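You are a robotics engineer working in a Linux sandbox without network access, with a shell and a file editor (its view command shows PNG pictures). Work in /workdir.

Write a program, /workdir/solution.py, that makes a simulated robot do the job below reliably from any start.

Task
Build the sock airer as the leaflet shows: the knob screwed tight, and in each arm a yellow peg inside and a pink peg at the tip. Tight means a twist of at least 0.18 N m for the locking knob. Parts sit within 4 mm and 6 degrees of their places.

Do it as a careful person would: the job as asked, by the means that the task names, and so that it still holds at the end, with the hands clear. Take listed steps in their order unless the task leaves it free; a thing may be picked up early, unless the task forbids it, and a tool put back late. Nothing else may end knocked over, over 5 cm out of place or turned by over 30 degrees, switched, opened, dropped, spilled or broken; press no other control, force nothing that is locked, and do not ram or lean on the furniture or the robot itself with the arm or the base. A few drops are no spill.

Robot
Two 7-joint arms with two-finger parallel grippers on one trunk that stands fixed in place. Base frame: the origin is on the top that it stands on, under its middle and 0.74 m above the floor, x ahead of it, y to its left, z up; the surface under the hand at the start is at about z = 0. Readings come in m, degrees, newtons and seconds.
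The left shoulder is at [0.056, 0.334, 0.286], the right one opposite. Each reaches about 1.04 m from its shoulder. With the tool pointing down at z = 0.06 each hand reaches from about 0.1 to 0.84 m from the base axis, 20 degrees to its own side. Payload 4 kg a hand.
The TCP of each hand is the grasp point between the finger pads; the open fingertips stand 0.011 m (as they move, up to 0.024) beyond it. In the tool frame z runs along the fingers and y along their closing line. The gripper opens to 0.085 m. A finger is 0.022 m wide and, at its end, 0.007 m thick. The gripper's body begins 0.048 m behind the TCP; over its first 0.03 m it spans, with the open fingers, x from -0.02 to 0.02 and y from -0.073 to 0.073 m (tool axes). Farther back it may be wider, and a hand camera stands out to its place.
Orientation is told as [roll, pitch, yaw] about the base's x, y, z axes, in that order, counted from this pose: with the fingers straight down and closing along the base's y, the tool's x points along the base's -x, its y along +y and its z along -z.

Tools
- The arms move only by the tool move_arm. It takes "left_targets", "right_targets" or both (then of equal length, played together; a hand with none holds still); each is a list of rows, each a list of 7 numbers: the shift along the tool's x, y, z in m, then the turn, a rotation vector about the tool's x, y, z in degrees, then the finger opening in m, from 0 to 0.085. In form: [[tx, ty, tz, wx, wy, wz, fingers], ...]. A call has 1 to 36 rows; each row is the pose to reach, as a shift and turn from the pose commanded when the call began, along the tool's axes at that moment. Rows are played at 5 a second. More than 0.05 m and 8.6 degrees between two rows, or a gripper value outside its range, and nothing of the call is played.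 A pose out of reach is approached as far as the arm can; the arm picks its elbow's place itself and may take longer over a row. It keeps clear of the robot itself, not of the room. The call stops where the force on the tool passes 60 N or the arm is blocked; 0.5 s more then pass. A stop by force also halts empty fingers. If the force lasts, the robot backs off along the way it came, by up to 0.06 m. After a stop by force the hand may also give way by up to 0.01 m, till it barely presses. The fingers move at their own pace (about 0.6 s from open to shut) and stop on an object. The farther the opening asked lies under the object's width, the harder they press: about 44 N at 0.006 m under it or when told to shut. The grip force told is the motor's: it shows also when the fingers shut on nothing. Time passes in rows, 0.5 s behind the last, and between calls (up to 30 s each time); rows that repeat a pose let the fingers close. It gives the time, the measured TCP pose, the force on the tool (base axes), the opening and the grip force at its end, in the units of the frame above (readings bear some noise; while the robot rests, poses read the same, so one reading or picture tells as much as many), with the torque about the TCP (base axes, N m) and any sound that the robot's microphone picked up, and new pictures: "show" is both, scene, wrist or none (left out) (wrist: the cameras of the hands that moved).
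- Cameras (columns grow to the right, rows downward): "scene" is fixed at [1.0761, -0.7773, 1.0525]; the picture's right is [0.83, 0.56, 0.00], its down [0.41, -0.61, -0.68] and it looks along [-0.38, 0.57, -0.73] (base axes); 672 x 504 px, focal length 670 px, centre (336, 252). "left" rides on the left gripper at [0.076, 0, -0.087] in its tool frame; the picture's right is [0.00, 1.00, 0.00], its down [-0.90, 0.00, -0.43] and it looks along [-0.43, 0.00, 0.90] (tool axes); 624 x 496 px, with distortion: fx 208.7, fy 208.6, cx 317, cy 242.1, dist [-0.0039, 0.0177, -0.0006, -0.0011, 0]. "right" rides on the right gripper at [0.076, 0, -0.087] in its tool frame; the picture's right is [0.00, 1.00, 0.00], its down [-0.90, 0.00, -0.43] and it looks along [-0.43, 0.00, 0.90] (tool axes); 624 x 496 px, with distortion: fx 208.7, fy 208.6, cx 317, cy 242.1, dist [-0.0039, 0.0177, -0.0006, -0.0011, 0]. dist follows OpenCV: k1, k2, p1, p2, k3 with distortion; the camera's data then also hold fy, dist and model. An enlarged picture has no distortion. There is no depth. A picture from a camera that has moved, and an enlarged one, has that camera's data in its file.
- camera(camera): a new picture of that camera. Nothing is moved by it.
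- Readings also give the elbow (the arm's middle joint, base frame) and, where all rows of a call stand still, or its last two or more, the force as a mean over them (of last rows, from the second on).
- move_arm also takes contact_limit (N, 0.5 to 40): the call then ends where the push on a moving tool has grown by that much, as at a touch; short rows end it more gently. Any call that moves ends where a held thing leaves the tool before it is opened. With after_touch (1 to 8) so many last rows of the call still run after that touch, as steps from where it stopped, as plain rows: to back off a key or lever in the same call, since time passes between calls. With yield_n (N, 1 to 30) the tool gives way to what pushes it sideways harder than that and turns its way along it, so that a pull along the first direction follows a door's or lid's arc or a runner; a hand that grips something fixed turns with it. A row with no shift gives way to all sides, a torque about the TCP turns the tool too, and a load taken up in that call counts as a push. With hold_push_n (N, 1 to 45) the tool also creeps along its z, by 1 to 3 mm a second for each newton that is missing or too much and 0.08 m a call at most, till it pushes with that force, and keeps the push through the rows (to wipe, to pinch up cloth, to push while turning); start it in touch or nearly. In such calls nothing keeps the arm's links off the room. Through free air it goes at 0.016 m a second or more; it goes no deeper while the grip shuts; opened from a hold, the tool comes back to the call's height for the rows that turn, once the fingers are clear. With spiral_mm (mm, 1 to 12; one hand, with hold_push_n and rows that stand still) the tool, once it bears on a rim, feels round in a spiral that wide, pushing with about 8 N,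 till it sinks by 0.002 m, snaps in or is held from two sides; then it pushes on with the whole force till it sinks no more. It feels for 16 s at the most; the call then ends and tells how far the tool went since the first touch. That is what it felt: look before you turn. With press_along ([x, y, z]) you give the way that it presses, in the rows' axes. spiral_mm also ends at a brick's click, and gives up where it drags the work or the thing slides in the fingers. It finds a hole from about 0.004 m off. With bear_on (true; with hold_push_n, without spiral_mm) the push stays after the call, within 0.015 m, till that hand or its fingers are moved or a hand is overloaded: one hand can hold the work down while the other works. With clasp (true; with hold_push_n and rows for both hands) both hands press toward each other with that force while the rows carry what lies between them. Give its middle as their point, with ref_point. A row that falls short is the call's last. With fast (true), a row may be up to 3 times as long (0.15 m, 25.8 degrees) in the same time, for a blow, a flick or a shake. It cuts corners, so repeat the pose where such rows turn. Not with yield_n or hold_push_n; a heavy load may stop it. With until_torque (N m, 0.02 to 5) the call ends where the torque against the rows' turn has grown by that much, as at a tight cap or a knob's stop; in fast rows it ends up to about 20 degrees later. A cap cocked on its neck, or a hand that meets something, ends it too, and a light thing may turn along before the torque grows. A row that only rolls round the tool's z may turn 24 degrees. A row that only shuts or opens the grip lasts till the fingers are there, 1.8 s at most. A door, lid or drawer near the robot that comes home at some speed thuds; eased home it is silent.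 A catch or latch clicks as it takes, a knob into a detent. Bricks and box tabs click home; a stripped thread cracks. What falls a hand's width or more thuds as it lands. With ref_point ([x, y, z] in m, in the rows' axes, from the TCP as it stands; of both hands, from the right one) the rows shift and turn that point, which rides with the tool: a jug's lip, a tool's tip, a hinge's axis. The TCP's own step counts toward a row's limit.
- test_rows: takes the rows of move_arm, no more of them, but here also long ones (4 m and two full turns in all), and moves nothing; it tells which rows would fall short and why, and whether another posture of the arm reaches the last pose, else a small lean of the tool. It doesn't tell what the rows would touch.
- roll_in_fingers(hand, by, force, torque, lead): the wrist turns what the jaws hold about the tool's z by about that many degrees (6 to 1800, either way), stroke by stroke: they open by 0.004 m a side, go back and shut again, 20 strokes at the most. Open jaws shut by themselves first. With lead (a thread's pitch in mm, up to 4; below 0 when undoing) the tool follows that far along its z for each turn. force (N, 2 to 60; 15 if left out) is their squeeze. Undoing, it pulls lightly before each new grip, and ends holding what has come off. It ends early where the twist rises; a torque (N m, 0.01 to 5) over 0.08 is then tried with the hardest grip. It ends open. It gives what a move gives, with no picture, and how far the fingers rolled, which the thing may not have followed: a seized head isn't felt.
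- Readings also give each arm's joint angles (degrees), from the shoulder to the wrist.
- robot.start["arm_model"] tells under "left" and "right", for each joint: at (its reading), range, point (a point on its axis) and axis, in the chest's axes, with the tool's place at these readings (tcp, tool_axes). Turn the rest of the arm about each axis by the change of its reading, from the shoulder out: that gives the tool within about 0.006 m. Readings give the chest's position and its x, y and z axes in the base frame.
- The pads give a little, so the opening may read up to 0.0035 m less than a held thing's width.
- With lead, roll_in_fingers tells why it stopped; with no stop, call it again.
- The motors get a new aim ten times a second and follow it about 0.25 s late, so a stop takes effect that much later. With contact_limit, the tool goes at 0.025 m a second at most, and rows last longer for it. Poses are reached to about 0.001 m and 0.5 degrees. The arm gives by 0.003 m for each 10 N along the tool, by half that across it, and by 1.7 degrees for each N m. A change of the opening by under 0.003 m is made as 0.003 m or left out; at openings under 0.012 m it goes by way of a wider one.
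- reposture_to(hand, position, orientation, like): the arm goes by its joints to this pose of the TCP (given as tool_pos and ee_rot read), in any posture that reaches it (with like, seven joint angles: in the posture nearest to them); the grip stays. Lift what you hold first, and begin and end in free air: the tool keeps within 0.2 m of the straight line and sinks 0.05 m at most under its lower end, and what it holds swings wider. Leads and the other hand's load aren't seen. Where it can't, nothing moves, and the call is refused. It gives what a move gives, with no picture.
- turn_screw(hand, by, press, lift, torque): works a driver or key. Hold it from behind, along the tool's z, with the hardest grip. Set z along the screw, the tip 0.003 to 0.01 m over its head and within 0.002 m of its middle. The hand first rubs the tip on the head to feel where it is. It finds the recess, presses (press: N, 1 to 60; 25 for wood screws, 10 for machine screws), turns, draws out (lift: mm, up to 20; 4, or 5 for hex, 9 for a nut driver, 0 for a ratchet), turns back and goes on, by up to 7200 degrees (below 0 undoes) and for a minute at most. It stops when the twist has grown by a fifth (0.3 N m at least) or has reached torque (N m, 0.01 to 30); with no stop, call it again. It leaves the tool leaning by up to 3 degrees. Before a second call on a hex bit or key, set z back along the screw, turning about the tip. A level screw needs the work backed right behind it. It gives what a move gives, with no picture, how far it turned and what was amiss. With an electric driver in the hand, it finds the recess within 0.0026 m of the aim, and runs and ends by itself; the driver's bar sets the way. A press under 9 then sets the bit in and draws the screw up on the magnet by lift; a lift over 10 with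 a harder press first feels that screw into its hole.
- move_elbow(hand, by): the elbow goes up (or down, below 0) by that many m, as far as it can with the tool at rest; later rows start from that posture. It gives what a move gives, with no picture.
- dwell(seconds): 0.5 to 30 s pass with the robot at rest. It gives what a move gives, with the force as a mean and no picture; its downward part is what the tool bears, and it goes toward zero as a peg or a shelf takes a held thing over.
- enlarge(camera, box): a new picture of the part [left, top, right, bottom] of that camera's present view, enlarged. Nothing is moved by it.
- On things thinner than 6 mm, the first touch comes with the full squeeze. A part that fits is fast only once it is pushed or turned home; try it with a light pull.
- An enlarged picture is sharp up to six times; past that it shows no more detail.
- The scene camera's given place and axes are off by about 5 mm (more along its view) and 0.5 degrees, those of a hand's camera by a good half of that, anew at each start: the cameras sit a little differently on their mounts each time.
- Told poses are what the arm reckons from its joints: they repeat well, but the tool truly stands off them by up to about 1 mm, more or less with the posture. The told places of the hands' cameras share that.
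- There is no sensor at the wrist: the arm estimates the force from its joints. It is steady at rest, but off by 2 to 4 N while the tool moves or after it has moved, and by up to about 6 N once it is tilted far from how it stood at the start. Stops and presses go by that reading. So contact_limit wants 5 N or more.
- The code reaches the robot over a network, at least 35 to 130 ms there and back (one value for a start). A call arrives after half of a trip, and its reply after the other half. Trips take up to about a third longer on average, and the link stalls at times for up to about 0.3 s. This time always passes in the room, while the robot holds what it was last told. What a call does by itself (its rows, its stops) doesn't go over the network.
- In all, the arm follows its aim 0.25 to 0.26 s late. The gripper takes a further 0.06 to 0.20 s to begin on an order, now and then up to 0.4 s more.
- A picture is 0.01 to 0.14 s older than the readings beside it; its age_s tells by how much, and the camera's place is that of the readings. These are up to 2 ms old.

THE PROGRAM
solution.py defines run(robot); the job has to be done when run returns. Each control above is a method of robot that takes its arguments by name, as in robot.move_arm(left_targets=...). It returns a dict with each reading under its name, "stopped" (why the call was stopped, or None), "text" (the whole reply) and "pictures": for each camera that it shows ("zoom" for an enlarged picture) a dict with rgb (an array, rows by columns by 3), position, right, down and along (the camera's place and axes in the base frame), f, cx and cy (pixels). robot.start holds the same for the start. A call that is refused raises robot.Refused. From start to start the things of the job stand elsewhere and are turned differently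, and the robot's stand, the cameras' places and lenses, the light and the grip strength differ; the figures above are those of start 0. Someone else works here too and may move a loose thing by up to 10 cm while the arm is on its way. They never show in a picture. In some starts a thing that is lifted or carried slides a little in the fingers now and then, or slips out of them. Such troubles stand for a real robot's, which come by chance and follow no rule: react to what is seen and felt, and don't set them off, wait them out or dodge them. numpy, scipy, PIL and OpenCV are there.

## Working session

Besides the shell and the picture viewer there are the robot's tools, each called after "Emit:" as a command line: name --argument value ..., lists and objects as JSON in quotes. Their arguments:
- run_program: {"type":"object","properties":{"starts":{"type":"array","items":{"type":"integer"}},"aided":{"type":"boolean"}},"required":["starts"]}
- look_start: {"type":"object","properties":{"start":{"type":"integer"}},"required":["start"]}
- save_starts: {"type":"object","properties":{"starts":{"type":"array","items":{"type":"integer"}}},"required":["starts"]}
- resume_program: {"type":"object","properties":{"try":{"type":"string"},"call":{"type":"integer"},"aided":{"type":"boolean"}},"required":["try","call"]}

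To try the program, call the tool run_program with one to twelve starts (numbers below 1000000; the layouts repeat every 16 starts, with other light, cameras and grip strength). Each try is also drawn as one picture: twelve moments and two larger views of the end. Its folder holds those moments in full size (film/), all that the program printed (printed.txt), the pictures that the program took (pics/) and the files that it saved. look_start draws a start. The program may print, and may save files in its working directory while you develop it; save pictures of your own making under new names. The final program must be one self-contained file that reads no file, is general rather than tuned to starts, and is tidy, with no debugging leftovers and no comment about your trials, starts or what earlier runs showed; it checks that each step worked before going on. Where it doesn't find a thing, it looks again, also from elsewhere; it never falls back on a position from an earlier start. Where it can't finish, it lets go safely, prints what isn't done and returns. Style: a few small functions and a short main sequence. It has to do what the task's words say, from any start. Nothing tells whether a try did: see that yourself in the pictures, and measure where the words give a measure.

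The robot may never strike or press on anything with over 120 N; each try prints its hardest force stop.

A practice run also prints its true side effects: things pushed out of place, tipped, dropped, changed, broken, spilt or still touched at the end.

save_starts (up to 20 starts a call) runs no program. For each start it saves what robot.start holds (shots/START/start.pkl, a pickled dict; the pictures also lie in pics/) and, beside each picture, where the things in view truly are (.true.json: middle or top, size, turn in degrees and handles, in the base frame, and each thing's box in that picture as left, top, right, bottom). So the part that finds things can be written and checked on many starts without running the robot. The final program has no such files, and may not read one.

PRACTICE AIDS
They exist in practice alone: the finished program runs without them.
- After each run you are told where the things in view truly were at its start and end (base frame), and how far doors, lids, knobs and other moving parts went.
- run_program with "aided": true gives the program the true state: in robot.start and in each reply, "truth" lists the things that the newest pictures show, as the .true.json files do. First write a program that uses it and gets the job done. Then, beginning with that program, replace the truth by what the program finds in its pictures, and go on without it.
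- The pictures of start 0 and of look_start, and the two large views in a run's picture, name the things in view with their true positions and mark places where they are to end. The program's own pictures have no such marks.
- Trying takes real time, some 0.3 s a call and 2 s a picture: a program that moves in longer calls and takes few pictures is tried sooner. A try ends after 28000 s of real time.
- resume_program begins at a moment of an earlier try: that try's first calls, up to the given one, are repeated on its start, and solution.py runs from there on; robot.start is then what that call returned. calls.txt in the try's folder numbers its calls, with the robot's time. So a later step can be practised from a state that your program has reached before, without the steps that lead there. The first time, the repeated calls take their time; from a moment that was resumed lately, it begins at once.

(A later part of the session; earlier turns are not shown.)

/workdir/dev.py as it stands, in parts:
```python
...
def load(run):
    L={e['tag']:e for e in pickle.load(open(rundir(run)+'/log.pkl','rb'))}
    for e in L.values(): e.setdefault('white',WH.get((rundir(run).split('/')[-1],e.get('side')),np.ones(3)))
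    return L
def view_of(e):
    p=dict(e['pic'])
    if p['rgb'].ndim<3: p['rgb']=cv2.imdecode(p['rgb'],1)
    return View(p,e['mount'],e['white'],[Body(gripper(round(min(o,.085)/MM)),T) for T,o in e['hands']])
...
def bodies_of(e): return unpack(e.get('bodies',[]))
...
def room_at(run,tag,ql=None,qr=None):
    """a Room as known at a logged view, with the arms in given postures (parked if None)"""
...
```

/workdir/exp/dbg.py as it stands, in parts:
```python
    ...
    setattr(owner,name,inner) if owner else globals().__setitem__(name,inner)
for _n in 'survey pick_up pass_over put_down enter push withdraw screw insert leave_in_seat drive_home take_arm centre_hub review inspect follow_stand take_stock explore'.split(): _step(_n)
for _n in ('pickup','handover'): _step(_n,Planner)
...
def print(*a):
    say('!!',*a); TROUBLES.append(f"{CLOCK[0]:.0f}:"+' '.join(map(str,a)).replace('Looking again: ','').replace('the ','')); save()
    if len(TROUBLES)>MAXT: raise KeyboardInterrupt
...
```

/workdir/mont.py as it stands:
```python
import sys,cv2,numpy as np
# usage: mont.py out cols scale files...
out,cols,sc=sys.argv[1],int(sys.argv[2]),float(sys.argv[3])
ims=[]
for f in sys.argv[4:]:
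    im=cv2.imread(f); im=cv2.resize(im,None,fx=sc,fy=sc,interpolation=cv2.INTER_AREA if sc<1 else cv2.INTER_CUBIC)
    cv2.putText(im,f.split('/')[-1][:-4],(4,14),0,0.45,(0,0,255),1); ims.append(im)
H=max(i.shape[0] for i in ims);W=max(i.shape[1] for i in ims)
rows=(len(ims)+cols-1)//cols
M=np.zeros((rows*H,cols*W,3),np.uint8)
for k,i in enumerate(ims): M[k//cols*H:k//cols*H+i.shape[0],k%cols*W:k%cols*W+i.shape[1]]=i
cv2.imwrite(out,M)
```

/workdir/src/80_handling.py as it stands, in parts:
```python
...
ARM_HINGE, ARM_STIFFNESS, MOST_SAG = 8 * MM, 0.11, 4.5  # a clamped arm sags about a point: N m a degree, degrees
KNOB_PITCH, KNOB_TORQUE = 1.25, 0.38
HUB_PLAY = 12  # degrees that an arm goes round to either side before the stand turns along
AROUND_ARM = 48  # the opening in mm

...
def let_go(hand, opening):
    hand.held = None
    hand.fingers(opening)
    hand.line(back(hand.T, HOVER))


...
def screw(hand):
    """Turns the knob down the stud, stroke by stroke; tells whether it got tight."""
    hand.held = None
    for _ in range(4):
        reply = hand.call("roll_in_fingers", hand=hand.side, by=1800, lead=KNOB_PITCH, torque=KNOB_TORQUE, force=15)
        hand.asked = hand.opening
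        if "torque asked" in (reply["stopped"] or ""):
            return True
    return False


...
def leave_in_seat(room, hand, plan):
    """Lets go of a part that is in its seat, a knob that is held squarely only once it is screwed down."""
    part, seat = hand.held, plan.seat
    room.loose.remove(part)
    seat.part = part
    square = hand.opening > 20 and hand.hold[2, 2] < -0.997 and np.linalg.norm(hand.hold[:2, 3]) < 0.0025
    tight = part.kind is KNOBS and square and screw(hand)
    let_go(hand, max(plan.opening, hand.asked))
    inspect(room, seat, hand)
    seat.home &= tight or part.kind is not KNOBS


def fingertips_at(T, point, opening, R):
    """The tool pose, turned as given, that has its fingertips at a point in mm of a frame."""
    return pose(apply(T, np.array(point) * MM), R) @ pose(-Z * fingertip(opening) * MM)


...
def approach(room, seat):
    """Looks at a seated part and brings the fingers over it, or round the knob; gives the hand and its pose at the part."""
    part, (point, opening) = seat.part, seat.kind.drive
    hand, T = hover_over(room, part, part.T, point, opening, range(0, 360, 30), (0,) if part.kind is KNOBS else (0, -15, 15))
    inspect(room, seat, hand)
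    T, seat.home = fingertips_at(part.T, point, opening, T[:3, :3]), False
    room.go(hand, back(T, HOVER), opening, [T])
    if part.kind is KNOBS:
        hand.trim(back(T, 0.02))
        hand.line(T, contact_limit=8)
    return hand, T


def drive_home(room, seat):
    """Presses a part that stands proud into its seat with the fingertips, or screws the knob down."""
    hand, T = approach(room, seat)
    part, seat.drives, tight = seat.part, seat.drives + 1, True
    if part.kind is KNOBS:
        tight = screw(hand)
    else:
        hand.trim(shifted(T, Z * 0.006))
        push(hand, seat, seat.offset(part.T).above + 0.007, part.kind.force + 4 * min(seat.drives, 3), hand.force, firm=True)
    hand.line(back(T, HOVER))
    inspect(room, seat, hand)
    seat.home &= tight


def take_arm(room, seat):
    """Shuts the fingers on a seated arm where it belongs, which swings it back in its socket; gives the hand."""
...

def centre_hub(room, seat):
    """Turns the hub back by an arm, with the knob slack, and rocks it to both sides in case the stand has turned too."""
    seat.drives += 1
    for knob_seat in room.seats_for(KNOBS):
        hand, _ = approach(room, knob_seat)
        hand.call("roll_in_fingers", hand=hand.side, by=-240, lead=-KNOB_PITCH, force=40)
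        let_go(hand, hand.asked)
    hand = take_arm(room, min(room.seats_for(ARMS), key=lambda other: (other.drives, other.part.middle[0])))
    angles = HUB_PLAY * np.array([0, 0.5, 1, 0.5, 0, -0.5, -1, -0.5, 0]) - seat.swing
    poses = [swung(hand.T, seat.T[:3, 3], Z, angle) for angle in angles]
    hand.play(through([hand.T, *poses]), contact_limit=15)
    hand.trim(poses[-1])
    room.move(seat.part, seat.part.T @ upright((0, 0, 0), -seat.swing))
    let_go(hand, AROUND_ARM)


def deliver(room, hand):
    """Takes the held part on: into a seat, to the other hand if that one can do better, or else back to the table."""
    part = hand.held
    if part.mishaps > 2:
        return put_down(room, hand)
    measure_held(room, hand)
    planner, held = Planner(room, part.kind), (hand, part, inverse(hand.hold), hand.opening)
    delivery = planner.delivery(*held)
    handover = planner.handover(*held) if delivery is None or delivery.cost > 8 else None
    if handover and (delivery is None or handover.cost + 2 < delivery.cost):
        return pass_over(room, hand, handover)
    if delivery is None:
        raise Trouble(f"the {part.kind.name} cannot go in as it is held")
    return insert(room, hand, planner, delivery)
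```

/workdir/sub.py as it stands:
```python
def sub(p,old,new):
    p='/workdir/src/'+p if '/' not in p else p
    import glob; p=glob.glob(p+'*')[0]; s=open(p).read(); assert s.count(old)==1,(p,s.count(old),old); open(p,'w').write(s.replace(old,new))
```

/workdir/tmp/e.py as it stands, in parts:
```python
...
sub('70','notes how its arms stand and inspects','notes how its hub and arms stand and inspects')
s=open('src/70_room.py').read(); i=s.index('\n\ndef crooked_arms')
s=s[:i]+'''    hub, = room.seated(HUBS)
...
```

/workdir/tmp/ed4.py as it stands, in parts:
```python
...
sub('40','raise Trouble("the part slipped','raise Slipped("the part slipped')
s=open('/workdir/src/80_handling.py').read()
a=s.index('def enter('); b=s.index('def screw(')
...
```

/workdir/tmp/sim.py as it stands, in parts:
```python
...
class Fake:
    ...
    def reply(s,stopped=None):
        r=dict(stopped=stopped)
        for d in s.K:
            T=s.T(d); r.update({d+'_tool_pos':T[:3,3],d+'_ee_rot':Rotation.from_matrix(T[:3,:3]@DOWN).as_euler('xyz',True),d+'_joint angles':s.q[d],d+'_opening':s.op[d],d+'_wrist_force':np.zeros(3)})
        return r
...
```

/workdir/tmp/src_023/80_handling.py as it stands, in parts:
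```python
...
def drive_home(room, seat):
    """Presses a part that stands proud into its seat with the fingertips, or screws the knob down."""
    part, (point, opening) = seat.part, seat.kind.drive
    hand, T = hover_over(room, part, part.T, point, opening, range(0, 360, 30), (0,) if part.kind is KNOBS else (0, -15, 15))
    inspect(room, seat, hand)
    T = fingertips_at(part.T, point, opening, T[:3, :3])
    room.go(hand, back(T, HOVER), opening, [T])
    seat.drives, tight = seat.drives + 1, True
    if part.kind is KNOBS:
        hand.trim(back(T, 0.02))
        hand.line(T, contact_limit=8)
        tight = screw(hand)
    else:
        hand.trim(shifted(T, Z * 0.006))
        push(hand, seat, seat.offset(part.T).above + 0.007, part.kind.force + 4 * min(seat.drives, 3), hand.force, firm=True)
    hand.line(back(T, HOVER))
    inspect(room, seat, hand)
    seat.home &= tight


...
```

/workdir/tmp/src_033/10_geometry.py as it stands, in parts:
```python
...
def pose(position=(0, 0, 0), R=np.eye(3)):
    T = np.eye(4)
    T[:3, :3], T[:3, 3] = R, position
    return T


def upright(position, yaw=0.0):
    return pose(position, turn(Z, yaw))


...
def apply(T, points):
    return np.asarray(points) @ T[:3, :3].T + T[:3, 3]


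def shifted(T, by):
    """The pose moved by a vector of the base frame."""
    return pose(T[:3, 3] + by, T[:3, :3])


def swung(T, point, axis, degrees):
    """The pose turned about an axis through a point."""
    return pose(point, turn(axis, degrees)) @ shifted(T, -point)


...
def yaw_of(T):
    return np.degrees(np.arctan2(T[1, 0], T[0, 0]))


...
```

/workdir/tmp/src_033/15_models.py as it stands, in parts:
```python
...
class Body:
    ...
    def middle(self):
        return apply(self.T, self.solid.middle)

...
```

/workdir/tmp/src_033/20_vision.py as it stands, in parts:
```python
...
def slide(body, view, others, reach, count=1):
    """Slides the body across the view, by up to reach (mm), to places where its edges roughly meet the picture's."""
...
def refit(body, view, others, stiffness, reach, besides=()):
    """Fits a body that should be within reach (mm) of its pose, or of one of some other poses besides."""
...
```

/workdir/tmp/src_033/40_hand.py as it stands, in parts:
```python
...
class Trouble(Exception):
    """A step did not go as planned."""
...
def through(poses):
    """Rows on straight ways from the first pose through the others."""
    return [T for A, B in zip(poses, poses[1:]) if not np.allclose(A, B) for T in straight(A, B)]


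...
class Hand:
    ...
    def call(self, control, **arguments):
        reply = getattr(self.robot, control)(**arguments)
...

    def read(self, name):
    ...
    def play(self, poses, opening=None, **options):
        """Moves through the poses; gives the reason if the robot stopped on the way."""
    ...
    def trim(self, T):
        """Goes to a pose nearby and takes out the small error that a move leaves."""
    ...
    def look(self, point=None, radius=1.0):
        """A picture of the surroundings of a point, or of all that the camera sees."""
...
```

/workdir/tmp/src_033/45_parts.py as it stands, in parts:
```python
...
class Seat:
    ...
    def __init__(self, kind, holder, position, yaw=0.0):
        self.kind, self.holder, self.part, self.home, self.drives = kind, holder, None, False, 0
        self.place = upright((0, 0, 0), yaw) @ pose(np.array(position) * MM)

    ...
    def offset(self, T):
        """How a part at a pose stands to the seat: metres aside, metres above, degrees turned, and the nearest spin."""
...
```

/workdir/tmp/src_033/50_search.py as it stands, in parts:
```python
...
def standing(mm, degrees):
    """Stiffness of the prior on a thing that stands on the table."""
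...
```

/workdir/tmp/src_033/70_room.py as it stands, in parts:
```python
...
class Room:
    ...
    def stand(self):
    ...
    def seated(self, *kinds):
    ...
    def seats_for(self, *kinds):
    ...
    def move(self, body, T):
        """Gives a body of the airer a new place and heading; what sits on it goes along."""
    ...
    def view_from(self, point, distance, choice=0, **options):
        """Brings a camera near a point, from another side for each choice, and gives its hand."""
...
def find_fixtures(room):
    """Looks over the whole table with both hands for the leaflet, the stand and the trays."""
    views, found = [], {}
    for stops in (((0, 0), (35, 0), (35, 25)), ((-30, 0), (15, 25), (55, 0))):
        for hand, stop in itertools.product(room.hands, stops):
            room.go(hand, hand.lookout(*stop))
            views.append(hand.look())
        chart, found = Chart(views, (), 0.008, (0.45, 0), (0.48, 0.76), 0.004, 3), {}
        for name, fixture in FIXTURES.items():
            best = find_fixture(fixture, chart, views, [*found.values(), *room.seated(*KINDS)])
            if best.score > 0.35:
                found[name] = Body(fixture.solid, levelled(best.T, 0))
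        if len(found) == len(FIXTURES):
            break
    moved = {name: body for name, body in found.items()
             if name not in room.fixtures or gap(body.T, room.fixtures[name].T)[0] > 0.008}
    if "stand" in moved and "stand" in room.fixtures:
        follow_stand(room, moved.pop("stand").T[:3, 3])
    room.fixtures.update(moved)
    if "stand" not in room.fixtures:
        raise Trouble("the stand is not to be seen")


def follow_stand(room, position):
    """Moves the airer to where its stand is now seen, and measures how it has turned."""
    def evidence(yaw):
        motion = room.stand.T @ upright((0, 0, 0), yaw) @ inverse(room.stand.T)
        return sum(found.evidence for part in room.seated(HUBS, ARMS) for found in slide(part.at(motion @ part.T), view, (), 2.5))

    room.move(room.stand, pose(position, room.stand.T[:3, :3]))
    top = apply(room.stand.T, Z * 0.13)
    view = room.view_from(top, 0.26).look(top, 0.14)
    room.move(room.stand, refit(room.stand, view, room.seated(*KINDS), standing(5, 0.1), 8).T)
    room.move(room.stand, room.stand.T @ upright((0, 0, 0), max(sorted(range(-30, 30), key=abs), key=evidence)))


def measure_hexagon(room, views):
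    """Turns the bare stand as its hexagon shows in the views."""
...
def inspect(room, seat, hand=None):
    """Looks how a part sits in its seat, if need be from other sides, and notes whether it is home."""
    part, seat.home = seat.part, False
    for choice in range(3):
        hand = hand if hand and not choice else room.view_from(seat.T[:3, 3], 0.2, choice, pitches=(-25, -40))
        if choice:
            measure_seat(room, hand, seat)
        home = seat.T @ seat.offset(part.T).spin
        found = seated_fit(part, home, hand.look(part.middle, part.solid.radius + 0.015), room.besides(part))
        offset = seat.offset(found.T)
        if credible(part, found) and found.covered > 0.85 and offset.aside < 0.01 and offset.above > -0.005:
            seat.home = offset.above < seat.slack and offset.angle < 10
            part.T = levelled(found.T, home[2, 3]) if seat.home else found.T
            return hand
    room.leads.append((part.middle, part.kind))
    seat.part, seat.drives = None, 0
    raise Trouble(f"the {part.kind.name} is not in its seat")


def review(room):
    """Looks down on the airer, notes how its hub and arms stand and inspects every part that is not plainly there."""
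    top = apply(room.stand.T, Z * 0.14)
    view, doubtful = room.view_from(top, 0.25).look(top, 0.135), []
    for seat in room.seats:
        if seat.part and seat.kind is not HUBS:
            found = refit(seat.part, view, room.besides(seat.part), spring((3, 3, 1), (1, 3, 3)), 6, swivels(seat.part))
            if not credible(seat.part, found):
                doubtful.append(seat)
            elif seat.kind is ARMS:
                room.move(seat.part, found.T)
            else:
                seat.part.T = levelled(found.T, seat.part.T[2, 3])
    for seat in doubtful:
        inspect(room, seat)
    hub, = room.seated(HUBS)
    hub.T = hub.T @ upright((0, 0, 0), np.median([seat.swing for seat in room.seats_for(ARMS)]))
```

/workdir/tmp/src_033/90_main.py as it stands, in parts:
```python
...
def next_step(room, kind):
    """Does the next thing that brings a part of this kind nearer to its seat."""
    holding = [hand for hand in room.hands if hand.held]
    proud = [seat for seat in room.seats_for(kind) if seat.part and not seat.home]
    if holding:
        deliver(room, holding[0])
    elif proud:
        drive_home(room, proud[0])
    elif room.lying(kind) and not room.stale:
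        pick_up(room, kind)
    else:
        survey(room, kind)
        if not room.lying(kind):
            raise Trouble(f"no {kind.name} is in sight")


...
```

```bash
cd /workdir && cp tmp/solution_033.py solution.py && cat dev.py && grep -n "def slide" -A32 src/20_vision.py && grep -n "def refit" -A16 src/*.py | cut -d- -f3- && sed -n 60,175p tmp/sim.py
```

```text
# development helpers: load the sources, draw overlays
import glob,pickle,json,time,sys
for f in sorted(glob.glob('/workdir/src/*.py')): exec(compile(open(f).read(),f,'exec'))
np.set_printoptions(precision=2,suppress=True,linewidth=170)
def draw(view,bodies,others=(),sc=1,text=''):
    im=cv2.resize(view.image[:,:,::-1].clip(0,255).astype(np.uint8),None,fx=sc,fy=sc,interpolation=cv2.INTER_CUBIC)
    for b in bodies:
        i,o=visible_edges(b,view,[x for x in others if x is not b]);e=b.solid.edges
        p=view.project(apply(b.T,e.points[i]-e.along[i]*.3));q=view.project(apply(b.T,e.points[i]+e.along[i]*.3))
        col={'pink':(255,0,0),'yellow':(0,0,0),'blue':(0,255,255)}.get(b.colour,(0,0,255))
        for a,c in zip(p,q): cv2.line(im,tuple(((a+.5)*sc*16-8).astype(int)),tuple(((c+.5)*sc*16-8).astype(int)),col,1,cv2.LINE_AA,4)
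    cv2.putText(im,text,(4,14),0,0.5,(0,0,255),1)
    return im
def sheet(ims,out='tmp/a.png',cols=3,sc=1):
    H=max(i.shape[0] for i in ims);W=max(i.shape[1] for i in ims);M=np.zeros((-(-len(ims)//cols)*H,cols*W,3),np.uint8)
    for k,i in enumerate(ims): M[k//cols*H:k//cols*H+i.shape[0],k%cols*W:k%cols*W+i.shape[1]]=i
    cv2.imwrite(out,M if sc==1 else cv2.resize(M,None,fx=sc,fy=sc,interpolation=cv2.INTER_AREA))
def show6(x): return np.round(x*[1e3,1e3,1e3,57.3,57.3,57.3],2)
SOL=dict(STAND=STAND,HEXAGON=HEXAGON,STUD=STUD,HUB=HUB,ARM=ARM,KNOB=KNOB,PEG=PEG,PEG_TRAY=PEG_TRAY,ARM_TRAY=ARM_TRAY,LEAFLET=LEAFLET,COLUMN=COLUMN,UPPER_ARM=UPPER_ARM,FOREARM=FOREARM)
def rundir(run): return glob.glob(f'/workdir/runs/{run}*')[0]
WH=pickle.load(open('/workdir/tmp/white.pkl','rb'))
def load(run):
    L={e['tag']:e for e in pickle.load(open(rundir(run)+'/log.pkl','rb'))}
    for e in L.values(): e.setdefault('white',WH.get((rundir(run).split('/')[-1],e.get('side')),np.ones(3)))
    return L
def view_of(e):
    p=dict(e['pic'])
    if p['rgb'].ndim<3: p['rgb']=cv2.imdecode(p['rgb'],1)
    return View(p,e['mount'],e['white'],[Body(gripper(round(min(o,.085)/MM)),T) for T,o in e['hands']])
def unpack(L): return [Body(SOL[n],T,c) for n,T,c in L]
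def bodies_of(e): return unpack(e.get('bodies',[]))
class Rb: pass
def room_at(run,tag,ql=None,qr=None):
    """a Room as known at a logged view, with the arms in given postures (parked if None)"""
    d=pickle.load(open(rundir(run)+'/room.pkl','rb')); r=Rb(); r.start=d['start']; room=Room(r); e=load(run)[tag]
    for b in unpack(e['things']):
        name={id(LEAFLET):'leaflet',id(STAND):'stand',id(PEG_TRAY):'peg tray',id(ARM_TRAY):'arm tray'}.get(id(b.solid))
        if name: room.fixtures[name]=b
        else: room.loose.append(Part([k for k in KINDS if k.solid is b.solid and k.colour==b.colour][0],b.T))
    for kind in KINDS:
        if not all(s.part for s in room.seats): break
        room.add_seats(kind)
        for s in room.free_seats(kind):
            for p in room.lying(kind):
                o=s.offset(p.T)
                if o.aside<0.006 and abs(o.above)<0.01 and not s.part: s.part=p; s.home=True; room.loose.remove(p)
    for h,q,m in zip(room.hands,(ql,qr),d['mounts']): h.mount=m; set_q(h,h.parked_posture if q is None else q)
    return room
def set_q(h,q):
    T=h.kinematics.forward(np.array([q],float))[0][0]
    h.readings.update({h.side+'_joint angles':list(q),h.side+'_tool_pos':T[:3,3],h.side+'_ee_rot':Rotation.from_matrix(T[:3,:3]@DOWN).as_euler('xyz',True)})
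def nm(b): return next((k for k,v in SOL.items() if v is b.solid),'GRIP')
def why_route(h,goal,obstacles,onward,pr=print):
    begin=h.read('joint angles'); pr('q',begin.round(),'from',(h.T[:3,3]*1e3).round(),'to',(goal[:3,3]*1e3).round(),goal[:3,2].round(2),'tool room',[round(h.tool_room(T,obstacles,0.012)*1e3,1) for T in (h.T,goal)],'postures',[q.round() for q in h.postures([goal,*onward],obstacles)])
    for rows in list(h.routes(h.T,goal))[::2]:
        poses=rows+through([goal,*onward]); P=[begin]
        for T in poses: P.append(h.kinematics.settle(P[-1][None],T[None],2)[0])
        m=h.kinematics.margin(np.array(P),np.array([h.T,*poses])); i=m[1:].argmin()
        R=[min(h.tool_room(T,obstacles,0.012) if k<len(rows) else 1,h.limb_room(q,obstacles,0.012)) for k,(T,q) in enumerate(zip(poses,P[1:]))]; j=np.argmin(R)
        w=min(((separation(a,[b],0.02),nm(a),nm(b)) for a in [Body(gripper(h.opening),poses[j]),*h.limbs(P[j+1])] for b in obstacles))
        pr(len(rows),'margin',m[1:].min().round(),'at',i,P[i+1].round(),'jump',np.abs(np.diff(P,axis=0)).max().round(),'room',round(min(R)*1e3,1),'at',j,w[1:])
211:def slide(body, view, others, reach, count=1):
212-    """Slides the body across the view, by up to reach (mm), to places where its edges roughly meet the picture's."""
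213-    (i, outline), edges, scale = visible_edges(body, view, others), body.solid.edges, view.pixels_per_mm(body.middle)
214-    if not len(i):
215-        return []
216-    uv, ahead = (view.project(apply(body.T, edges.points[i] + k * edges.along[i])) for k in (0, 1))
217-    way = np.rint(np.arctan2(*(ahead - uv).T) / np.pi * 12).astype(int) % 12
218-    length = np.linalg.norm(ahead - uv, axis=1) / scale * np.where(outline, 1.0, 0.6)
219-    shifts = np.array(list(itertools.product(np.arange(-reach, reach + 0.1, 1.25), repeat=2)))
220-    x, y = np.clip(np.rint((uv + scale * shifts[:, None]) / 2).astype(int), 0, view.size // 2 - 1).T
221-    score = length @ view.ridges(round(0.45 * scale))[way[:, None], y, x] / length.sum()
222-    places = []
223-    for _ in range(count):
224-        best = score.argmax()
225-        places.append(Fit(shifted(body.T, view.T[:3, :2] @ shifts[best] * MM), score[best], length.sum()))
226-        score[np.linalg.norm(shifts - shifts[best], axis=1) < 2] = 0
227-    return places
228-
229-
230-def fit(body, views, others=(), stiffness=spring(5, 10), search=2.0):
231-    """Fits the body's pose to the edges in the views, looking up to about twice search (mm) away."""
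232-    moved, finest = body.at(body.T), 0.15 if len(views) == 1 else 0.3
233-    for k, width in enumerate(search_widths(search, finest)):
234-        if k % 2 == 0:
235-            shown = [(view, visible_edges(moved, view, others)) for view in views]
236-            shown = [(view, visible) for view, visible in shown if len(visible[0])]
237-        if not shown:
238-            return Fit(body.T)
239-        scales = [view.pixels_per_mm(moved.middle) for view, _ in shown]
240-        sigmas = [max(width * scale, 1.2) for scale in scales]
241-        matches = [match_edges(moved, view, visible, sigma) for (view, visible), sigma in zip(shown, sigmas)]
242-        slope, offset, weight, found, length, normal = (np.concatenate(column) for column in zip(*matches))
243-        counts = [len(m.offset) for m in matches]
src/20_vision.py:261:def refit(body, view, others, stiffness, reach, besides=()):
    """Fits a body that should be within reach (mm) of its pose, or of one of some other poses besides."""
    ray, slid = unit(body.middle - view.eye), []
    give = stiffness[:3, :3] @ ray / (ray @ stiffness[:3, :3] @ ray)
    for T in (body.T, *besides):
        for found in slide(body.at(T), view, others, reach, 3):
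            start = shifted(found.T, -ray * (give @ (found.T[:3, 3] - T[:3, 3])))
            slid.append(found._replace(T=start, covered=coverage(body.at(start), view, others) ** 0.5))
    starts = [found.T for found in sorted(slid, key=lambda found: -found.evidence)[:5 + len(besides) // 8]]
    return best_fit(body, [body.T, *starts], [view], others, stiffness, 1.5, 0.93)


def calibrate(body, views, stiffness):
    """How a hand camera truly sits against its told place, from its views of one body at rest."""
    mount, moved = np.eye(4), body.at(body.T)
    both = np.block([[stiffness, np.zeros((6, 6))], [np.zeros((6, 6)), spring(4, 0.3)]])
    for width in search_widths(8.0, 0.25):
def refit(body,view,others,*a,**k): return fit(body,[view],others)
def identify(kind,view,rough,others,likely=None): return fit(Part(kind,likely),[view],others)
def seated_fit(part,home,view,others): return fit(part,[view],others)
def measure_hexagon(*a): pass
def get_bearings(room):
    room.stale=True
    for hand,stop in itertools.product(room.hands,((0,0),(35,0),(35,25))): room.go(hand,hand.lookout(*stop))
def explore(room,point,kinds,choice):
    hand=room.view_from(point,0.36,choice)
    for p in ALL:
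        if p.kind in kinds and p not in room.things and np.linalg.norm(p.middle-point)<0.35 and fit(p,[hand.look(p.middle,p.solid.radius+0.018)],room.things).seen>(35 if p.colour else 140): room.loose.append(p); p.mishaps=0
_grip=grip
def grip(hand,T,width): hand.robot.width[hand.side]=0; hand.trim(back(T,0.025)); hand.line(T); hand.robot.width[hand.side]=width*MM; hand.fingers(0)
def push(hand,seat,distance,limit,rest,firm):
    if not hand.held: seat.part.T=shifted(seat.part.T,-Z*seat.offset(seat.part.T).above); distance-=0.001
    hand.line(shifted(hand.T,-Z*distance)); return distance
def screw(hand):
    hand.held=None; k=[p for p in ALL if p.kind is KNOBS][0]; k.T=shifted(k.T,-Z*0.0078); hand.line(shifted(hand.T,-Z*0.0078),opening=hand.opening+8); return True
_let_go=let_go
def let_go(hand,opening):
    p=hand.held; _let_go(hand,opening)
    if p and sys._getframe(1).f_code.co_name=='put_down': drop(hand.robot.room,p,p.middle,0.005)
def attitudes(kind):
    r=RNG.random()
    if kind is ARMS: return [turn(X,90),turn(X,-90),turn(X,180),turn(Y,11),np.eye(3)][int(r*5)]
    if kind.solid is PEG: return [turn(X,86),turn(X,-86),turn(X,86),turn(Y,82),turn(Y,-82),turn(X,180)][int(r*6)]
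    if kind is KNOBS: return [np.eye(3),turn(X,180),turn(X,180),turn(X,115)][int(r*4)]
    return [np.eye(3),turn(X,180),turn(Y,90),np.eye(3)][int(r*4)]
def drop(room,p,at,spread):
    others=[b for b in {*room.things,*ALL} if b is not p and b.middle[2]<0.1 or b.solid is LEAFLET]
    for n in range(200):
        T=pose(at*[1,1,0]+np.r_[RNG.normal(0,spread*(1+n/20),2),0.09],turn(Z,RNG.random()*360)@attitudes(p.kind))@pose(-p.solid.middle)
        if clearance(p.at(T),others,0.002)<0.001: continue
        while clearance(p.at(T),others,0.002)>0.0006: T=shifted(T,-Z*0.0005)
        b=p.at(T).bottom
        if b<0.006 or (p.kind is ARMS and n>0 and b<0.03) or (p.kind is not ARMS and 0.037<b<0.04) or (b<0.017 and np.linalg.norm(p.at(T).middle[:2]-room.stand.T[:2,3])<0.07): break
    p.T=T; say(f'drop {p.kind.name} {np.round(p.middle*1e3)} t{tilt_of(T):.0f}')
_ts=take_stock
def take_stock(room):
    lost=[h.held for h in room.hands if h.held and h.opening<4]; _ts(room)
    for p in lost:
        if p in room.loose: room.loose.remove(p)
        drop(room,p,p.middle,0.03)
MSG=[]
def say(m):
    MSG.append(m)
    if VERB: _print(f'{ROB.time:.0f}',m,flush=True)
_print=print
def print(m):
    say(m.replace('Looking again: ','').replace('the ',''))
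    if sum('drop' not in x and 'slipped' not in x for x in MSG)>5: raise KeyboardInterrupt
_travel=Hand.travel
def travel(h,goal,things,opening=None,onward=()):
    try: _travel(h,goal,things,opening,onward)
    except Slipped: raise
    except Trouble:
        MSG.append('(drop-in '+sys._getframe(2).f_code.co_name+')')
        if VERB: _print(sys._getframe(2).f_code.co_name); why_route(h,goal,[t for t in things if t is not h.held]+h.other.bodies,onward,_print)
        raise
Hand.travel=travel
_ss=sight_seat
def sight_seat(room,hand,plan,attempt):
    try: _ss(room,hand,plan,attempt)
    except Slipped: raise
    except Trouble:
        if VERB: _print('candidates',len(list(beside_seat(room,hand,plan.seat,plan.seat.T@plan.spin))),'hold',show6(difference(hand.hold,np.eye(4))),measure_held(room,hand),measure_seat(room,hand,plan.seat),hand.side,hand.T)
        raise
import warnings; warnings.simplefilter('ignore',UserWarning)
_init=Room.__init__
def init(self,robot): _init(self,robot); robot.room=self; self.fixtures=FIX
Room.__init__=init
def load_scene(s):
    if str(s).startswith('0'):
        d=rundir(s); L=load(s); e=next(e for e in L.values() if e['why'].startswith('measure_loose') and sum(n=='ARM' for n,_,_ in e['things'])); 
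        e0=next(e for e in L.values() if e['why'].startswith('measure_loose'))
        bodies=unpack(e0['things']); bodies+=[b for b in unpack(e['things']) if b.solid is ARM and not any(c.solid is ARM for c in bodies)]
    else:
        d=rundir(f'012_start{s}'); sc=pickle.load(open(f'/workdir/tmp/scene{int(s)%16}.pkl','rb'))
        bodies=unpack(sc['fixed'])+[Part(KINDS[k],T) for k,T in sc['loose']]
    fix={nm(b).lower().replace('_',' '):Body(b.solid,levelled(b.T,0)) for b in bodies if b.solid in(STAND,LEAFLET,PEG_TRAY,ARM_TRAY)}
    parts=[Part(k,b.T) for b in bodies for k in KINDS if k.solid is b.solid and k.colour==b.colour]
    return pickle.load(open(d+'/room.pkl','rb'))['start'],fix,parts
if __name__=='__main__':
  drops,seed=float(sys.argv[1]),int(sys.argv[2])
  for s in sys.argv[3:]:
    RNG=np.random.default_rng([seed,int(s[-2:])]); start,FIX,ALL=load_scene(s); MSG.clear(); t0=time.time()
    for p in ALL:
        if p.solid is PEG and tilt_of(p.T)>150 and clearance(p,list(FIX.values()),0)<-0.003: p.T=upright((*p.T[:2,3],0.038),yaw_of(FIX['peg tray'].T)+90); p.T[:2,3]=apply(FIX['peg tray'].T,(0.085,0.066,0))[:2]
    if s=='025_start101':
        b=[b for b in unpack(load(s)['v170']['things']) if b.colour=='pink' and b.middle[2]<0.03][0]
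        p=min((p for p in ALL if p.kind is PINK_PEGS),key=lambda p:np.linalg.norm(p.middle-b.middle)); _print(p.middle,b.middle); p.T=b.T
    if seed:
        FIX['stand'].T=shifted(FIX['stand'].T,np.r_[RNG.uniform(-0.01,0.01,2),0])@upright((0,0,0),RNG.random()*60)
    ROB=Fake(start); w={HUBS:3,ARMS:1.5,KNOBS:2}
    ROB.slip=lambda h: h.T[2,3]>0.1 and np.linalg.norm(h.T[:2,3]-FIX['stand'].T[:2,3])>0.1 and gap(h.T,h.lookout())[0]>0.02 and RNG.random()<drops*w.get(h.held.kind,0.6)
    try: run(ROB)
    except KeyboardInterrupt: pass
    except Exception: MSG.append(traceback.format_exc()[-500:])
    _print(s,seed,f'{ROB.time:.0f}s/{time.time()-t0:.0f}s reposes {ROB.reposes}',' | '.join(m for m in MSG if 'slipped' not in m),ROB.hits,flush=True)
```

```bash
cd /workdir && python3 - <<'EOF'
from sub import sub
sub('45','''        self.kind, self.holder, self.part, self.home, self.drives = kind, holder, None, False, 0
''','''        self.kind, self.holder, self.part, self.drives = kind, holder, None, 0
        self.home, self.tight, self.missed = False, kind is not KNOBS, False
''')
sub('70','''    if "stand" in moved and "stand" in room.fixtures:
        follow_stand(room, moved.pop("stand").T[:3, 3])
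''','''    if "stand" in room.fixtures and ("stand" in moved or room.seated(ARMS)):
        room.move(room.stand, pose(moved.pop("stand", room.stand).T[:3, 3], room.stand.T[:3, :3]))
        look_down(room)
''')
s=open('src/70_room.py').read()
a=s.index('def follow_stand('); b=s.index('def measure_hexagon(')
s=s[:a]+'''def look_down(room):
    """Looks at the airer from above and notes where its stand is and how far its hub has turned; gives the view."""
    def evidence(yaw):
        return sum(found.evidence for part in room.seated(HUBS, ARMS)
                   for found in slide(part.at(swung(part.T, room.stand.T[:3, 3], Z, yaw)), view, (), 2.5))

    top = apply(room.stand.T, Z * 0.14)
    view = room.view_from(top, 0.25).look(top, 0.135)
    room.move(room.stand, refit(room.stand, view, room.seated(*KINDS), standing(5, 0.1), 8).T)
    for hub in room.seated(HUBS):
        room.move(hub, hub.T @ upright((0, 0, 0), max(sorted(range(-30, 30), key=abs), key=evidence)))
    return view


'''+s[b:]
open('src/70_room.py','w').write(s)
sub('70','''    top = apply(room.stand.T, Z * 0.14)
    view, doubtful = room.view_from(top, 0.25).look(top, 0.135), []
''','''    view, doubtful = look_down(room), []
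''')
sub('70','''and notes whether it is home."""
    part, seat.home = seat.part, False
''','''and notes whether it is home.

    The seat counts as empty only once the part has been missed there twice running.
    """
    part, seat.home = seat.part, False
''')
sub('70','''            seat.home = offset.above < seat.slack and offset.angle < 10
''','''            seat.home, seat.missed = seat.tight and offset.above < seat.slack and offset.angle < 10, False
''')
sub('70','''    room.leads.append((part.middle, part.kind))
    seat.part, seat.drives = None, 0
    raise Trouble(f"the {part.kind.name} is not in its seat")
''','''    if seat.missed:
        room.leads.append((part.middle, part.kind))
        seat.part, seat.drives = None, 0
    seat.missed = not seat.missed
    raise Trouble(f"the {part.kind.name} is not seen in its seat")
''')
sub('80','KNOB_PITCH, KNOB_TORQUE = 1.25, 0.38','KNOB_PITCH, KNOB_TORQUE = 1.25, 0.28')
sub('80','''HUB_PLAY = 12  # degrees that an arm goes round to either side before the stand turns along
''','''HUB_PLAY, ARM_PLAY = 6, 6  # degrees to either side, on the hexagon and in a socket
''')
sub('80','''tells whether it got tight."""
    hand.held = None
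    for _ in range(4):''','''tells whether it got so tight that a further try does not turn it."""
    hand.held = None
    for _ in range(6):''')
sub('80','''        if "torque asked" in (reply["stopped"] or ""):''','''        if "torque asked" in (reply["stopped"] or "") and reply.get("fingers rolled", 0) < 10:''')
sub('80','''    tight = part.kind is KNOBS and square and screw(hand)
    let_go(hand, max(plan.opening, hand.asked))
    inspect(room, seat, hand)
    seat.home &= tight or part.kind is not KNOBS
''','''    if part.kind is KNOBS:
        seat.tight = square and screw(hand)
    let_go(hand, max(plan.opening, hand.asked))
    inspect(room, seat, hand)
''')
sub('80','''    T, seat.home = fingertips_at(part.T, point, opening, T[:3, :3]), False
''','''    T = fingertips_at(part.T, point, opening, T[:3, :3])
''')
sub('80','''    part, seat.drives, tight = seat.part, seat.drives + 1, True
    if part.kind is KNOBS:
        tight = screw(hand)
''','''    part, seat.drives = seat.part, seat.drives + 1
    if part.kind is KNOBS:
        seat.tight = screw(hand)
''')
sub('80','''    inspect(room, seat, hand)
    seat.home &= tight
''','''    inspect(room, seat, hand)
''')
s=open('src/80_handling.py').read()
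a=s.index('def centre_hub('); b=s.index('def deliver(')
s=s[:a]+'''def slacken(room, seat):
    """Undoes the knob by most of a turn, and notes how far the hub has gone along."""
    hand, _ = approach(room, seat)
    seat.home = seat.tight = False
    hand.call("roll_in_fingers", hand=hand.side, by=-240, lead=-KNOB_PITCH, force=40)
    let_go(hand, hand.asked)
    review(room)


def centre_hub(room, seat):
    """Turns the hub back by an arm, with the knob slack, and rocks it to both sides in case the stand has turned too."""
    seat.drives += 1
    for knob_seat in room.seats_for(KNOBS):
        slacken(room, knob_seat)
    hand = take_arm(room, min(room.seats_for(ARMS), key=lambda other: (other.drives, other.part.middle[0])))
    twist, rocking = np.clip(seat.swing, -HUB_PLAY, HUB_PLAY), np.array([0, 0.5, 1, 0.5, 0, -0.5, -1, -0.5, 0])
    poses = [swung(hand.T, seat.T[:3, 3], Z, angle - twist) for angle in (HUB_PLAY + ARM_PLAY) * rocking]
    hand.play(through([hand.T, *poses]), contact_limit=15)
    hand.trim(poses[-1])
    room.move(seat.part, seat.part.T @ upright((0, 0, 0), -twist))
    room.stand.T = room.stand.T @ upright((0, 0, 0), seat.swing)
    let_go(hand, AROUND_ARM)


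'''+s[b:]
open('src/80_handling.py','w').write(s)
sub('90','''    elif proud:
        drive_home(room, proud[0])
''','''    elif proud:
        (inspect if proud[0].missed else drive_home)(room, proud[0])
''')
sub('90','''    proud = [''','''    proud = [''')
EOF
sed -i 's/inspect follow_stand take_stock/inspect look_down slacken take_stock/' exp/dbg.py
cat > tmp/t43.py <<'EOF'
exec(open('/workdir/dev.py').read())
rng=np.random.default_rng(int(sys.argv[1])); DOUBT=[]
def inspect(room,seat,hand=None): DOUBT.append(seat.kind.name)
for d in sorted(glob.glob('runs/0[23][0-9]_start*/log.pkl'))[int(sys.argv[1])%2::2]:
    run=d.split('/')[1]
    try: L=load(run)
    except Exception: continue
    R=[e for e in L.values() if e['why'].startswith('review')]; out=[]
    for e in R[:2]+R[2:][-2:]:
        room=room_at(run,e['tag'])
        if len(room.seated(ARMS))<6: out.append('?'); continue
        view=view_of(e); ref=[b for b in bodies_of(e) if b.solid is ARM][:6]
        class H: look=staticmethod(lambda *a: view)
        room.view_from=lambda *a,**k: H
        p0=room.stand.T[:3,3].copy()
        room.move(room.stand,shifted(room.stand.T,np.r_[rng.uniform(-4,4,2),0]*MM)@upright((0,0,0),rng.uniform(-20,20)))
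        DOUBT.clear(); t=time.time(); review(room); t=time.time()-t
        err=[min((np.linalg.norm(a.middle[:2]-b.middle[:2])*1e3,abs((yaw_of(a.T)-yaw_of(b.T)+180)%360-180)) for b in ref) for a in room.seated(ARMS)]
        out.append(f"p{len(room.seated(YELLOW_PEGS,PINK_PEGS))} st{np.linalg.norm(room.stand.T[:3,3]-p0)*1e3:.1f} e{max(x for x,_ in err):.1f}/{max(x for _,x in err):.1f} {t:.1f}s {DOUBT or ''}")
    if out: print(run,' | '.join(out),flush=True)
EOF
(python3 tmp/t43.py 0 > tmp/o0.txt 2>&1 &  python3 tmp/t43.py 1 > tmp/o1.txt 2>&1; wait); cat tmp/o0.txt tmp/o1.txt | cut -c1-200
```

```text
020_start52 p0 st1.9 e2.2/0.3 1.6s  | p0 st2.4 e0.1/0.0 1.7s  | p6 st2.0 e0.9/0.1 2.0s  | p12 st3.0 e5.9/0.1 2.7s 
020_start58 p0 st1.3 e0.8/0.0 1.4s  | p0 st0.5 e0.8/0.1 1.9s 
023_start72 p0 st0.9 e0.3/0.0 1.5s  | p0 st0.3 e0.3/0.1 1.5s 
024_start83 p0 st0.6 e0.5/0.0 1.6s  | p0 st1.0 e2.3/0.2 2.1s  | p6 st3.6 e1.7/0.0 2.1s  | p12 st5.6 e1.4/0.1 2.9s ['pink peg']
024_start91 p0 st1.1 e0.6/0.0 1.5s  | p0 st0.5 e0.6/0.0 1.4s  | p6 st0.9 e0.8/0.1 1.9s  | p12 st2.7 e3.4/0.2 2.3s ['pink peg']
025_start101 p0 st0.4 e0.7/0.0 1.2s  | p0 st1.2 e3.9/0.6 1.4s  | p6 st2.8 e1.9/0.1 1.7s 
025_start104 p0 st0.1 e0.4/0.0 1.2s  | p0 st0.9 e0.3/0.1 1.3s  | p6 st1.2 e0.8/0.2 1.9s  | p12 st1.6 e7.8/0.4 2.1s 
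025_start106 p0 st0.9 e0.3/0.0 1.7s  | p0 st0.9 e0.8/0.1 1.3s  | p6 st1.5 e0.7/0.2 2.0s  | p12 st2.2 e3.5/0.1 2.5s ['pink peg']
025_start96 p0 st1.2 e0.3/0.1 1.2s  | p0 st1.4 e0.2/0.0 1.5s  | p6 st2.6 e0.5/0.1 1.9s  | p12 st4.1 e3.0/0.1 2.1s 
026_start101 p0 st1.0 e0.8/0.1 1.3s  | p0 st1.3 e0.5/0.1 1.4s  | p6 st2.8 e1.9/0.1 2.1s  | p12 st3.5 e5.0/0.2 2.7s ['pink peg']
026_start111 p0 st1.4 e0.8/0.1 1.8s  | p0 st1.2 e0.5/0.1 1.7s  | p6 st2.6 e0.5/0.0 1.5s  | p12 st2.9 e2.8/0.1 2.1s 
028_start134 p0 st0.9 e1.4/0.3 1.5s  | p0 st0.8 e0.4/0.1 1.7s  | ? | ?
028_start137 p0 st0.9 e1.6/0.4 1.4s  | p0 st0.9 e1.9/0.3 1.5s  | ? | ?
031_start139 p0 st0.4 e2.0/0.1 1.6s  | p0 st0.7 e0.7/0.0 1.1s  | p0 st0.5 e0.7/0.0 1.5s  | p0 st0.4 e0.7/0.0 1.6s 
031_start141 p0 st1.7 e0.7/0.0 1.4s  | p0 st1.5 e1.9/0.2 1.9s  | p0 st1.2 e0.2/0.0 2.0s  | p0 st0.9 e0.2/0.1 1.8s 
032_start143 p0 st1.2 e0.8/0.0 1.6s  | p0 st1.5 e1.7/0.2 1.8s  | ? | ?
032_start154 p0 st0.6 e2.2/0.1 1.7s  | p0 st0.6 e2.6/0.0 1.3s  | p0 st4.5 e0.4/0.1 1.3s  | p0 st4.9 e0.7/0.0 1.3s 
020_start55 p0 st1.2 e0.3/0.0 1.7s  | p0 st0.6 e0.5/0.0 1.6s  | p6 st1.1 e0.8/0.1 1.8s  | ?
020_start62 p0 st0.8 e0.3/0.0 1.5s  | p0 st2.4 e2.1/0.2 1.6s 
024_start88 p0 st1.0 e0.3/0.0 1.9s  | p0 st0.2 e0.3/0.0 1.4s 
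024_start93 p0 st1.5 e0.9/0.0 1.4s  | p0 st1.0 e0.7/0.2 1.9s  | p6 st1.1 e1.2/0.9 2.0s  | p12 st0.6 e4.7/0.1 2.4s ['pink peg']
025_start102 p0 st0.8 e0.5/0.0 1.3s  | p0 st1.0 e4.2/0.6 1.3s  | p6 st1.6 e0.7/0.1 1.7s  | p12 st1.4 e5.3/0.9 2.1s ['pink peg']
025_start105 p0 st1.6 e0.6/0.0 1.3s  | p0 st1.2 e1.0/0.1 1.8s  | p6 st1.7 e0.7/0.5 2.1s  | p12 st1.8 e1.3/0.1 2.6s ['pink peg']
025_start108 p0 st0.8 e0.6/0.1 1.7s  | p0 st1.7 e0.7/0.0 1.9s  | p6 st1.4 e0.5/0.1 2.4s  | p12 st2.0 e3.4/0.1 2.7s ['pink peg']
025_start98 p0 st1.1 e1.6/0.3 1.2s  | p0 st3.0 e0.2/0.0 1.4s  | p6 st4.4 e0.5/0.1 2.0s  | p12 st6.4 e3.4/0.4 2.1s 
026_start110 p0 st1.1 e1.5/0.3 1.4s  | p0 st1.0 e0.7/0.0 1.7s  | p6 st1.0 e2.0/0.1 1.8s  | p12 st2.2 e4.3/0.2 2.0s 
026_start117 p0 st0.9 e1.7/0.1 1.2s  | p0 st0.6 e0.7/0.0 1.2s  | p6 st1.7 e0.2/0.1 2.0s  | p12 st2.3 e3.2/0.3 2.1s ['pink peg']
028_start136 p0 st1.0 e0.5/0.1 1.5s  | p0 st0.9 e0.3/0.1 1.4s  | p12 st3.4 e6.4/0.8 2.2s  | p12 st6.7 e4.6/0.4 2.4s 
028_start138 p0 st0.3 e0.7/0.0 1.5s  | p0 st0.3 e1.4/0.2 1.5s  | p6 st2.8 e3.3/0.2 1.7s  | p6 st3.9 e2.9/3.6 2.1s 
031_start140 p0 st1.0 e0.7/0.0 1.6s  | p0 st1.1 e1.0/0.0 1.5s  | p0 st3.5 e0.2/0.1 1.9s  | p0 st3.8 e0.1/0.1 1.5s 
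031_start142 p0 st1.6 e0.7/0.1 1.4s  | p0 st1.6 e3.2/0.5 1.4s  | p0 st1.7 e0.6/0.0 1.6s  | p0 st1.3 e0.7/0.0 1.5s 
032_start152 p0 st0.5 e2.2/0.1 1.4s  | p0 st0.6 e2.3/0.1 1.4s  | p0 st4.4 e2.5/0.3 1.6s  | p0 st4.7 e0.2/0.0 1.4s 
```

```bash
cd /workdir && cat > tmp/t44.py <<'EOF'
exec(open('/workdir/dev.py').read())
DOUBT=[]
def inspect(room,seat,hand=None): DOUBT.append(seat.kind.name[:4])
new=look_down
for d in sorted(glob.glob('runs/0[23][0-9]_start*/log.pkl'))[int(sys.argv[1])%2::2]:
    run=d.split('/')[1]
    try: L=load(run)
    except Exception: continue
    R=[e for e in L.values() if e['why'].startswith('review') and sum(n=='PEG' and T[2,3]>0.1 for n,T,c in e['things'])>=6]
    for e in R[:1]+R[1:][-1:]:
        out=[]; tr=e.get('truth'); th=(tr if isinstance(tr,list) else tr['things']) if tr else []
        st=[t['centre'] for t in th if t['name']=='airer stand']; arms=np.array([t['centre'] for t in th if t['name']=='airer arm'])
        for mode in (0,1):
            room=room_at(run,e['tag']); view=view_of(e)
            if len(room.seated(ARMS))<6: continue
            class H: look=staticmethod(lambda *a: view)
            room.view_from=lambda *a,**k: H
            look_down=new if mode else (lambda room: view)
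            DOUBT.clear(); review(room)
            es=np.linalg.norm(room.stand.T[:2,3]-st[0][:2])*1e3 if st else -1
            ea=[min(np.linalg.norm(apply(a.T,(0.0504,0,0))[:2]-c[:2]) for a in room.seated(ARMS))*1e3 for c in arms]
            out.append(f"p{len(room.seated(YELLOW_PEGS,PINK_PEGS))} stand {es:.1f} arms {max(ea,default=-1):.1f} {DOUBT or ''}".ljust(42))
        if out: print(run.ljust(13),' | '.join(out),flush=True)
EOF
(python3 tmp/t44.py 0 > tmp/o0.txt 2>&1 &  python3 tmp/t44.py 1 > tmp/o1.txt 2>&1; wait); cat tmp/o0.txt tmp/o1.txt | cut -c1-200
```

```text
020_start52   p6 stand 1.7 arms 3.2                      | p6 stand 1.4 arms 3.2                     
020_start52   p12 stand 1.9 arms 3.1                     | p12 stand 1.2 arms 3.2                    
024_start83   p6 stand 3.2 arms 1.7                      | p6 stand 0.5 arms 1.0                     
024_start83   p12 stand 4.9 arms 4.8 ['pink']            | p12 stand 0.8 arms 4.9 ['pink']           
024_start91   p6 stand 0.8 arms 2.3                      | p6 stand 1.4 arms 2.3                     
024_start91   p12 stand 1.6 arms 5.5 ['pink']            | p12 stand 1.4 arms 2.7 ['pink']           
025_start101  p6 stand 2.5 arms 3.2                      | p6 stand 0.4 arms 1.5                     
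025_start104  p6 stand 0.8 arms 0.6                      | p6 stand 0.9 arms 0.7                     
025_start104  p12 stand 1.0 arms 4.9                     | p12 stand 0.7 arms 4.2                    
025_start106  p6 stand 1.4 arms 0.7                      | p6 stand 0.5 arms 0.7                     
025_start106  p12 stand 2.3 arms 3.7 ['pink']            | p12 stand 0.4 arms 3.7 ['pink']           
025_start96   p6 stand 2.4 arms 1.5                      | p6 stand 0.5 arms 1.7                     
025_start96   p12 stand 3.3 arms 4.7                     | p12 stand 1.1 arms 4.7                    
026_start101  p6 stand 2.6 arms 1.5                      | p6 stand 0.3 arms 0.9                     
026_start101  p12 stand 3.4 arms 1.4 ['pink']            | p12 stand 0.1 arms 5.2 ['pink']           
026_start111  p6 stand 2.1 arms 1.2                      | p6 stand 0.5 arms 1.2                     
026_start111  p12 stand 1.9 arms 4.2                     | p12 stand 1.3 arms 4.7                    
028_start134  p6 stand 3.5 arms 1.4                      | p6 stand 1.0 arms 1.2                     
028_start137  p6 stand 2.9 arms 2.0                      | p6 stand 1.1 arms 4.2                     
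020_start55   p6 stand 0.1 arms 1.6                      | p6 stand 1.1 arms 1.5                     
024_start93   p6 stand 0.5 arms 2.2                      | p6 stand 1.5 arms 2.2                     
024_start93   p12 stand 0.3 arms 2.0 ['pink']            | p12 stand 0.8 arms 5.3 ['pink']           
025_start102  p6 stand 0.7 arms 1.8                      | p6 stand 1.2 arms 2.1                     
025_start102  p12 stand 0.7 arms 1.8 ['pink']            | p12 stand 0.8 arms 5.1 ['pink']           
025_start105  p6 stand 2.4 arms 4.0                      | p6 stand 0.7 arms 3.7                     
025_start105  p12 stand 2.6 arms 3.5 ['pink']            | p12 stand 0.9 arms 4.8 ['pink']           
025_start108  p6 stand 0.4 arms 1.8                      | p6 stand 1.6 arms 1.6                     
025_start108  p12 stand 0.0 arms 3.5 ['pink']            | p12 stand 2.0 arms 4.7 ['pink']           
025_start98   p6 stand 2.3 arms 2.4                      | p6 stand 2.1 arms 2.5                     
025_start98   p12 stand 3.8 arms 6.5                     | p12 stand 2.7 arms 2.3                    
026_start110  p6 stand 1.0 arms 3.3                      | p6 stand 0.2 arms 3.3                     
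026_start110  p12 stand 0.9 arms 3.6                     | p12 stand 1.5 arms 5.2                    
026_start117  p6 stand 2.8 arms 1.4                      | p6 stand 1.1 arms 1.5                     
026_start117  p12 stand 3.1 arms 1.9 ['pink']            | p12 stand 0.9 arms 2.9 ['pink']           
028_start136  p6 stand 3.3 arms 1.4                      | p6 stand 0.8 arms 1.0                     
028_start136  p12 stand 5.8 arms 1.3                     | p12 stand 1.4 arms 5.1                    
028_start138  p6 stand 1.6 arms 0.9                      | p6 stand 0.8 arms 1.2                     
028_start138  p6 stand 2.6 arms 1.6 ['arm', 'yell']      | p6 stand 1.4 arms 3.5                     
```

```bash
cd /workdir && cat > tmp/before_trouble.py <<'EOF'
# usage: before_trouble.py RUN n  -> lists the close pictures before each new look round the table
import glob,json,sys
d=f'runs/{sys.argv[1]}'; n=int(sys.argv[2])
en=[c for c in (l.split() for l in open(d+'/calls.txt')) if c[-1]=='enlarge']
z=sorted(glob.glob(d+'/pics/*_zoom.json'),key=lambda f:int(f.split('/')[-1].split('_')[0]))
J=[json.load(open(f)) for f in z]; wide=[j['f']<230 and j['position'][2]>0.43 for j in J]
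for i in range(6,len(J)-5):
    if all(wide[i:i+6]) and not wide[i-1]:
        print('look round at',en[i][:2],file=sys.stderr); print(*[f[:-4]+'png' for f in z[i-n:i]])
EOF
F=$(python3 tmp/before_trouble.py 033_start160 5); python3 mont.py tmp/a.png 5 0.48 $F $(python3 tmp/before_trouble.py 033_start156 5 | tail -1)
```

```text
look round at ['287', '402.4']
look round at ['311', '446.8']
look round at ['335', '491.0']
look round at ['30', '73.7']
look round at ['574', '935.3']
```

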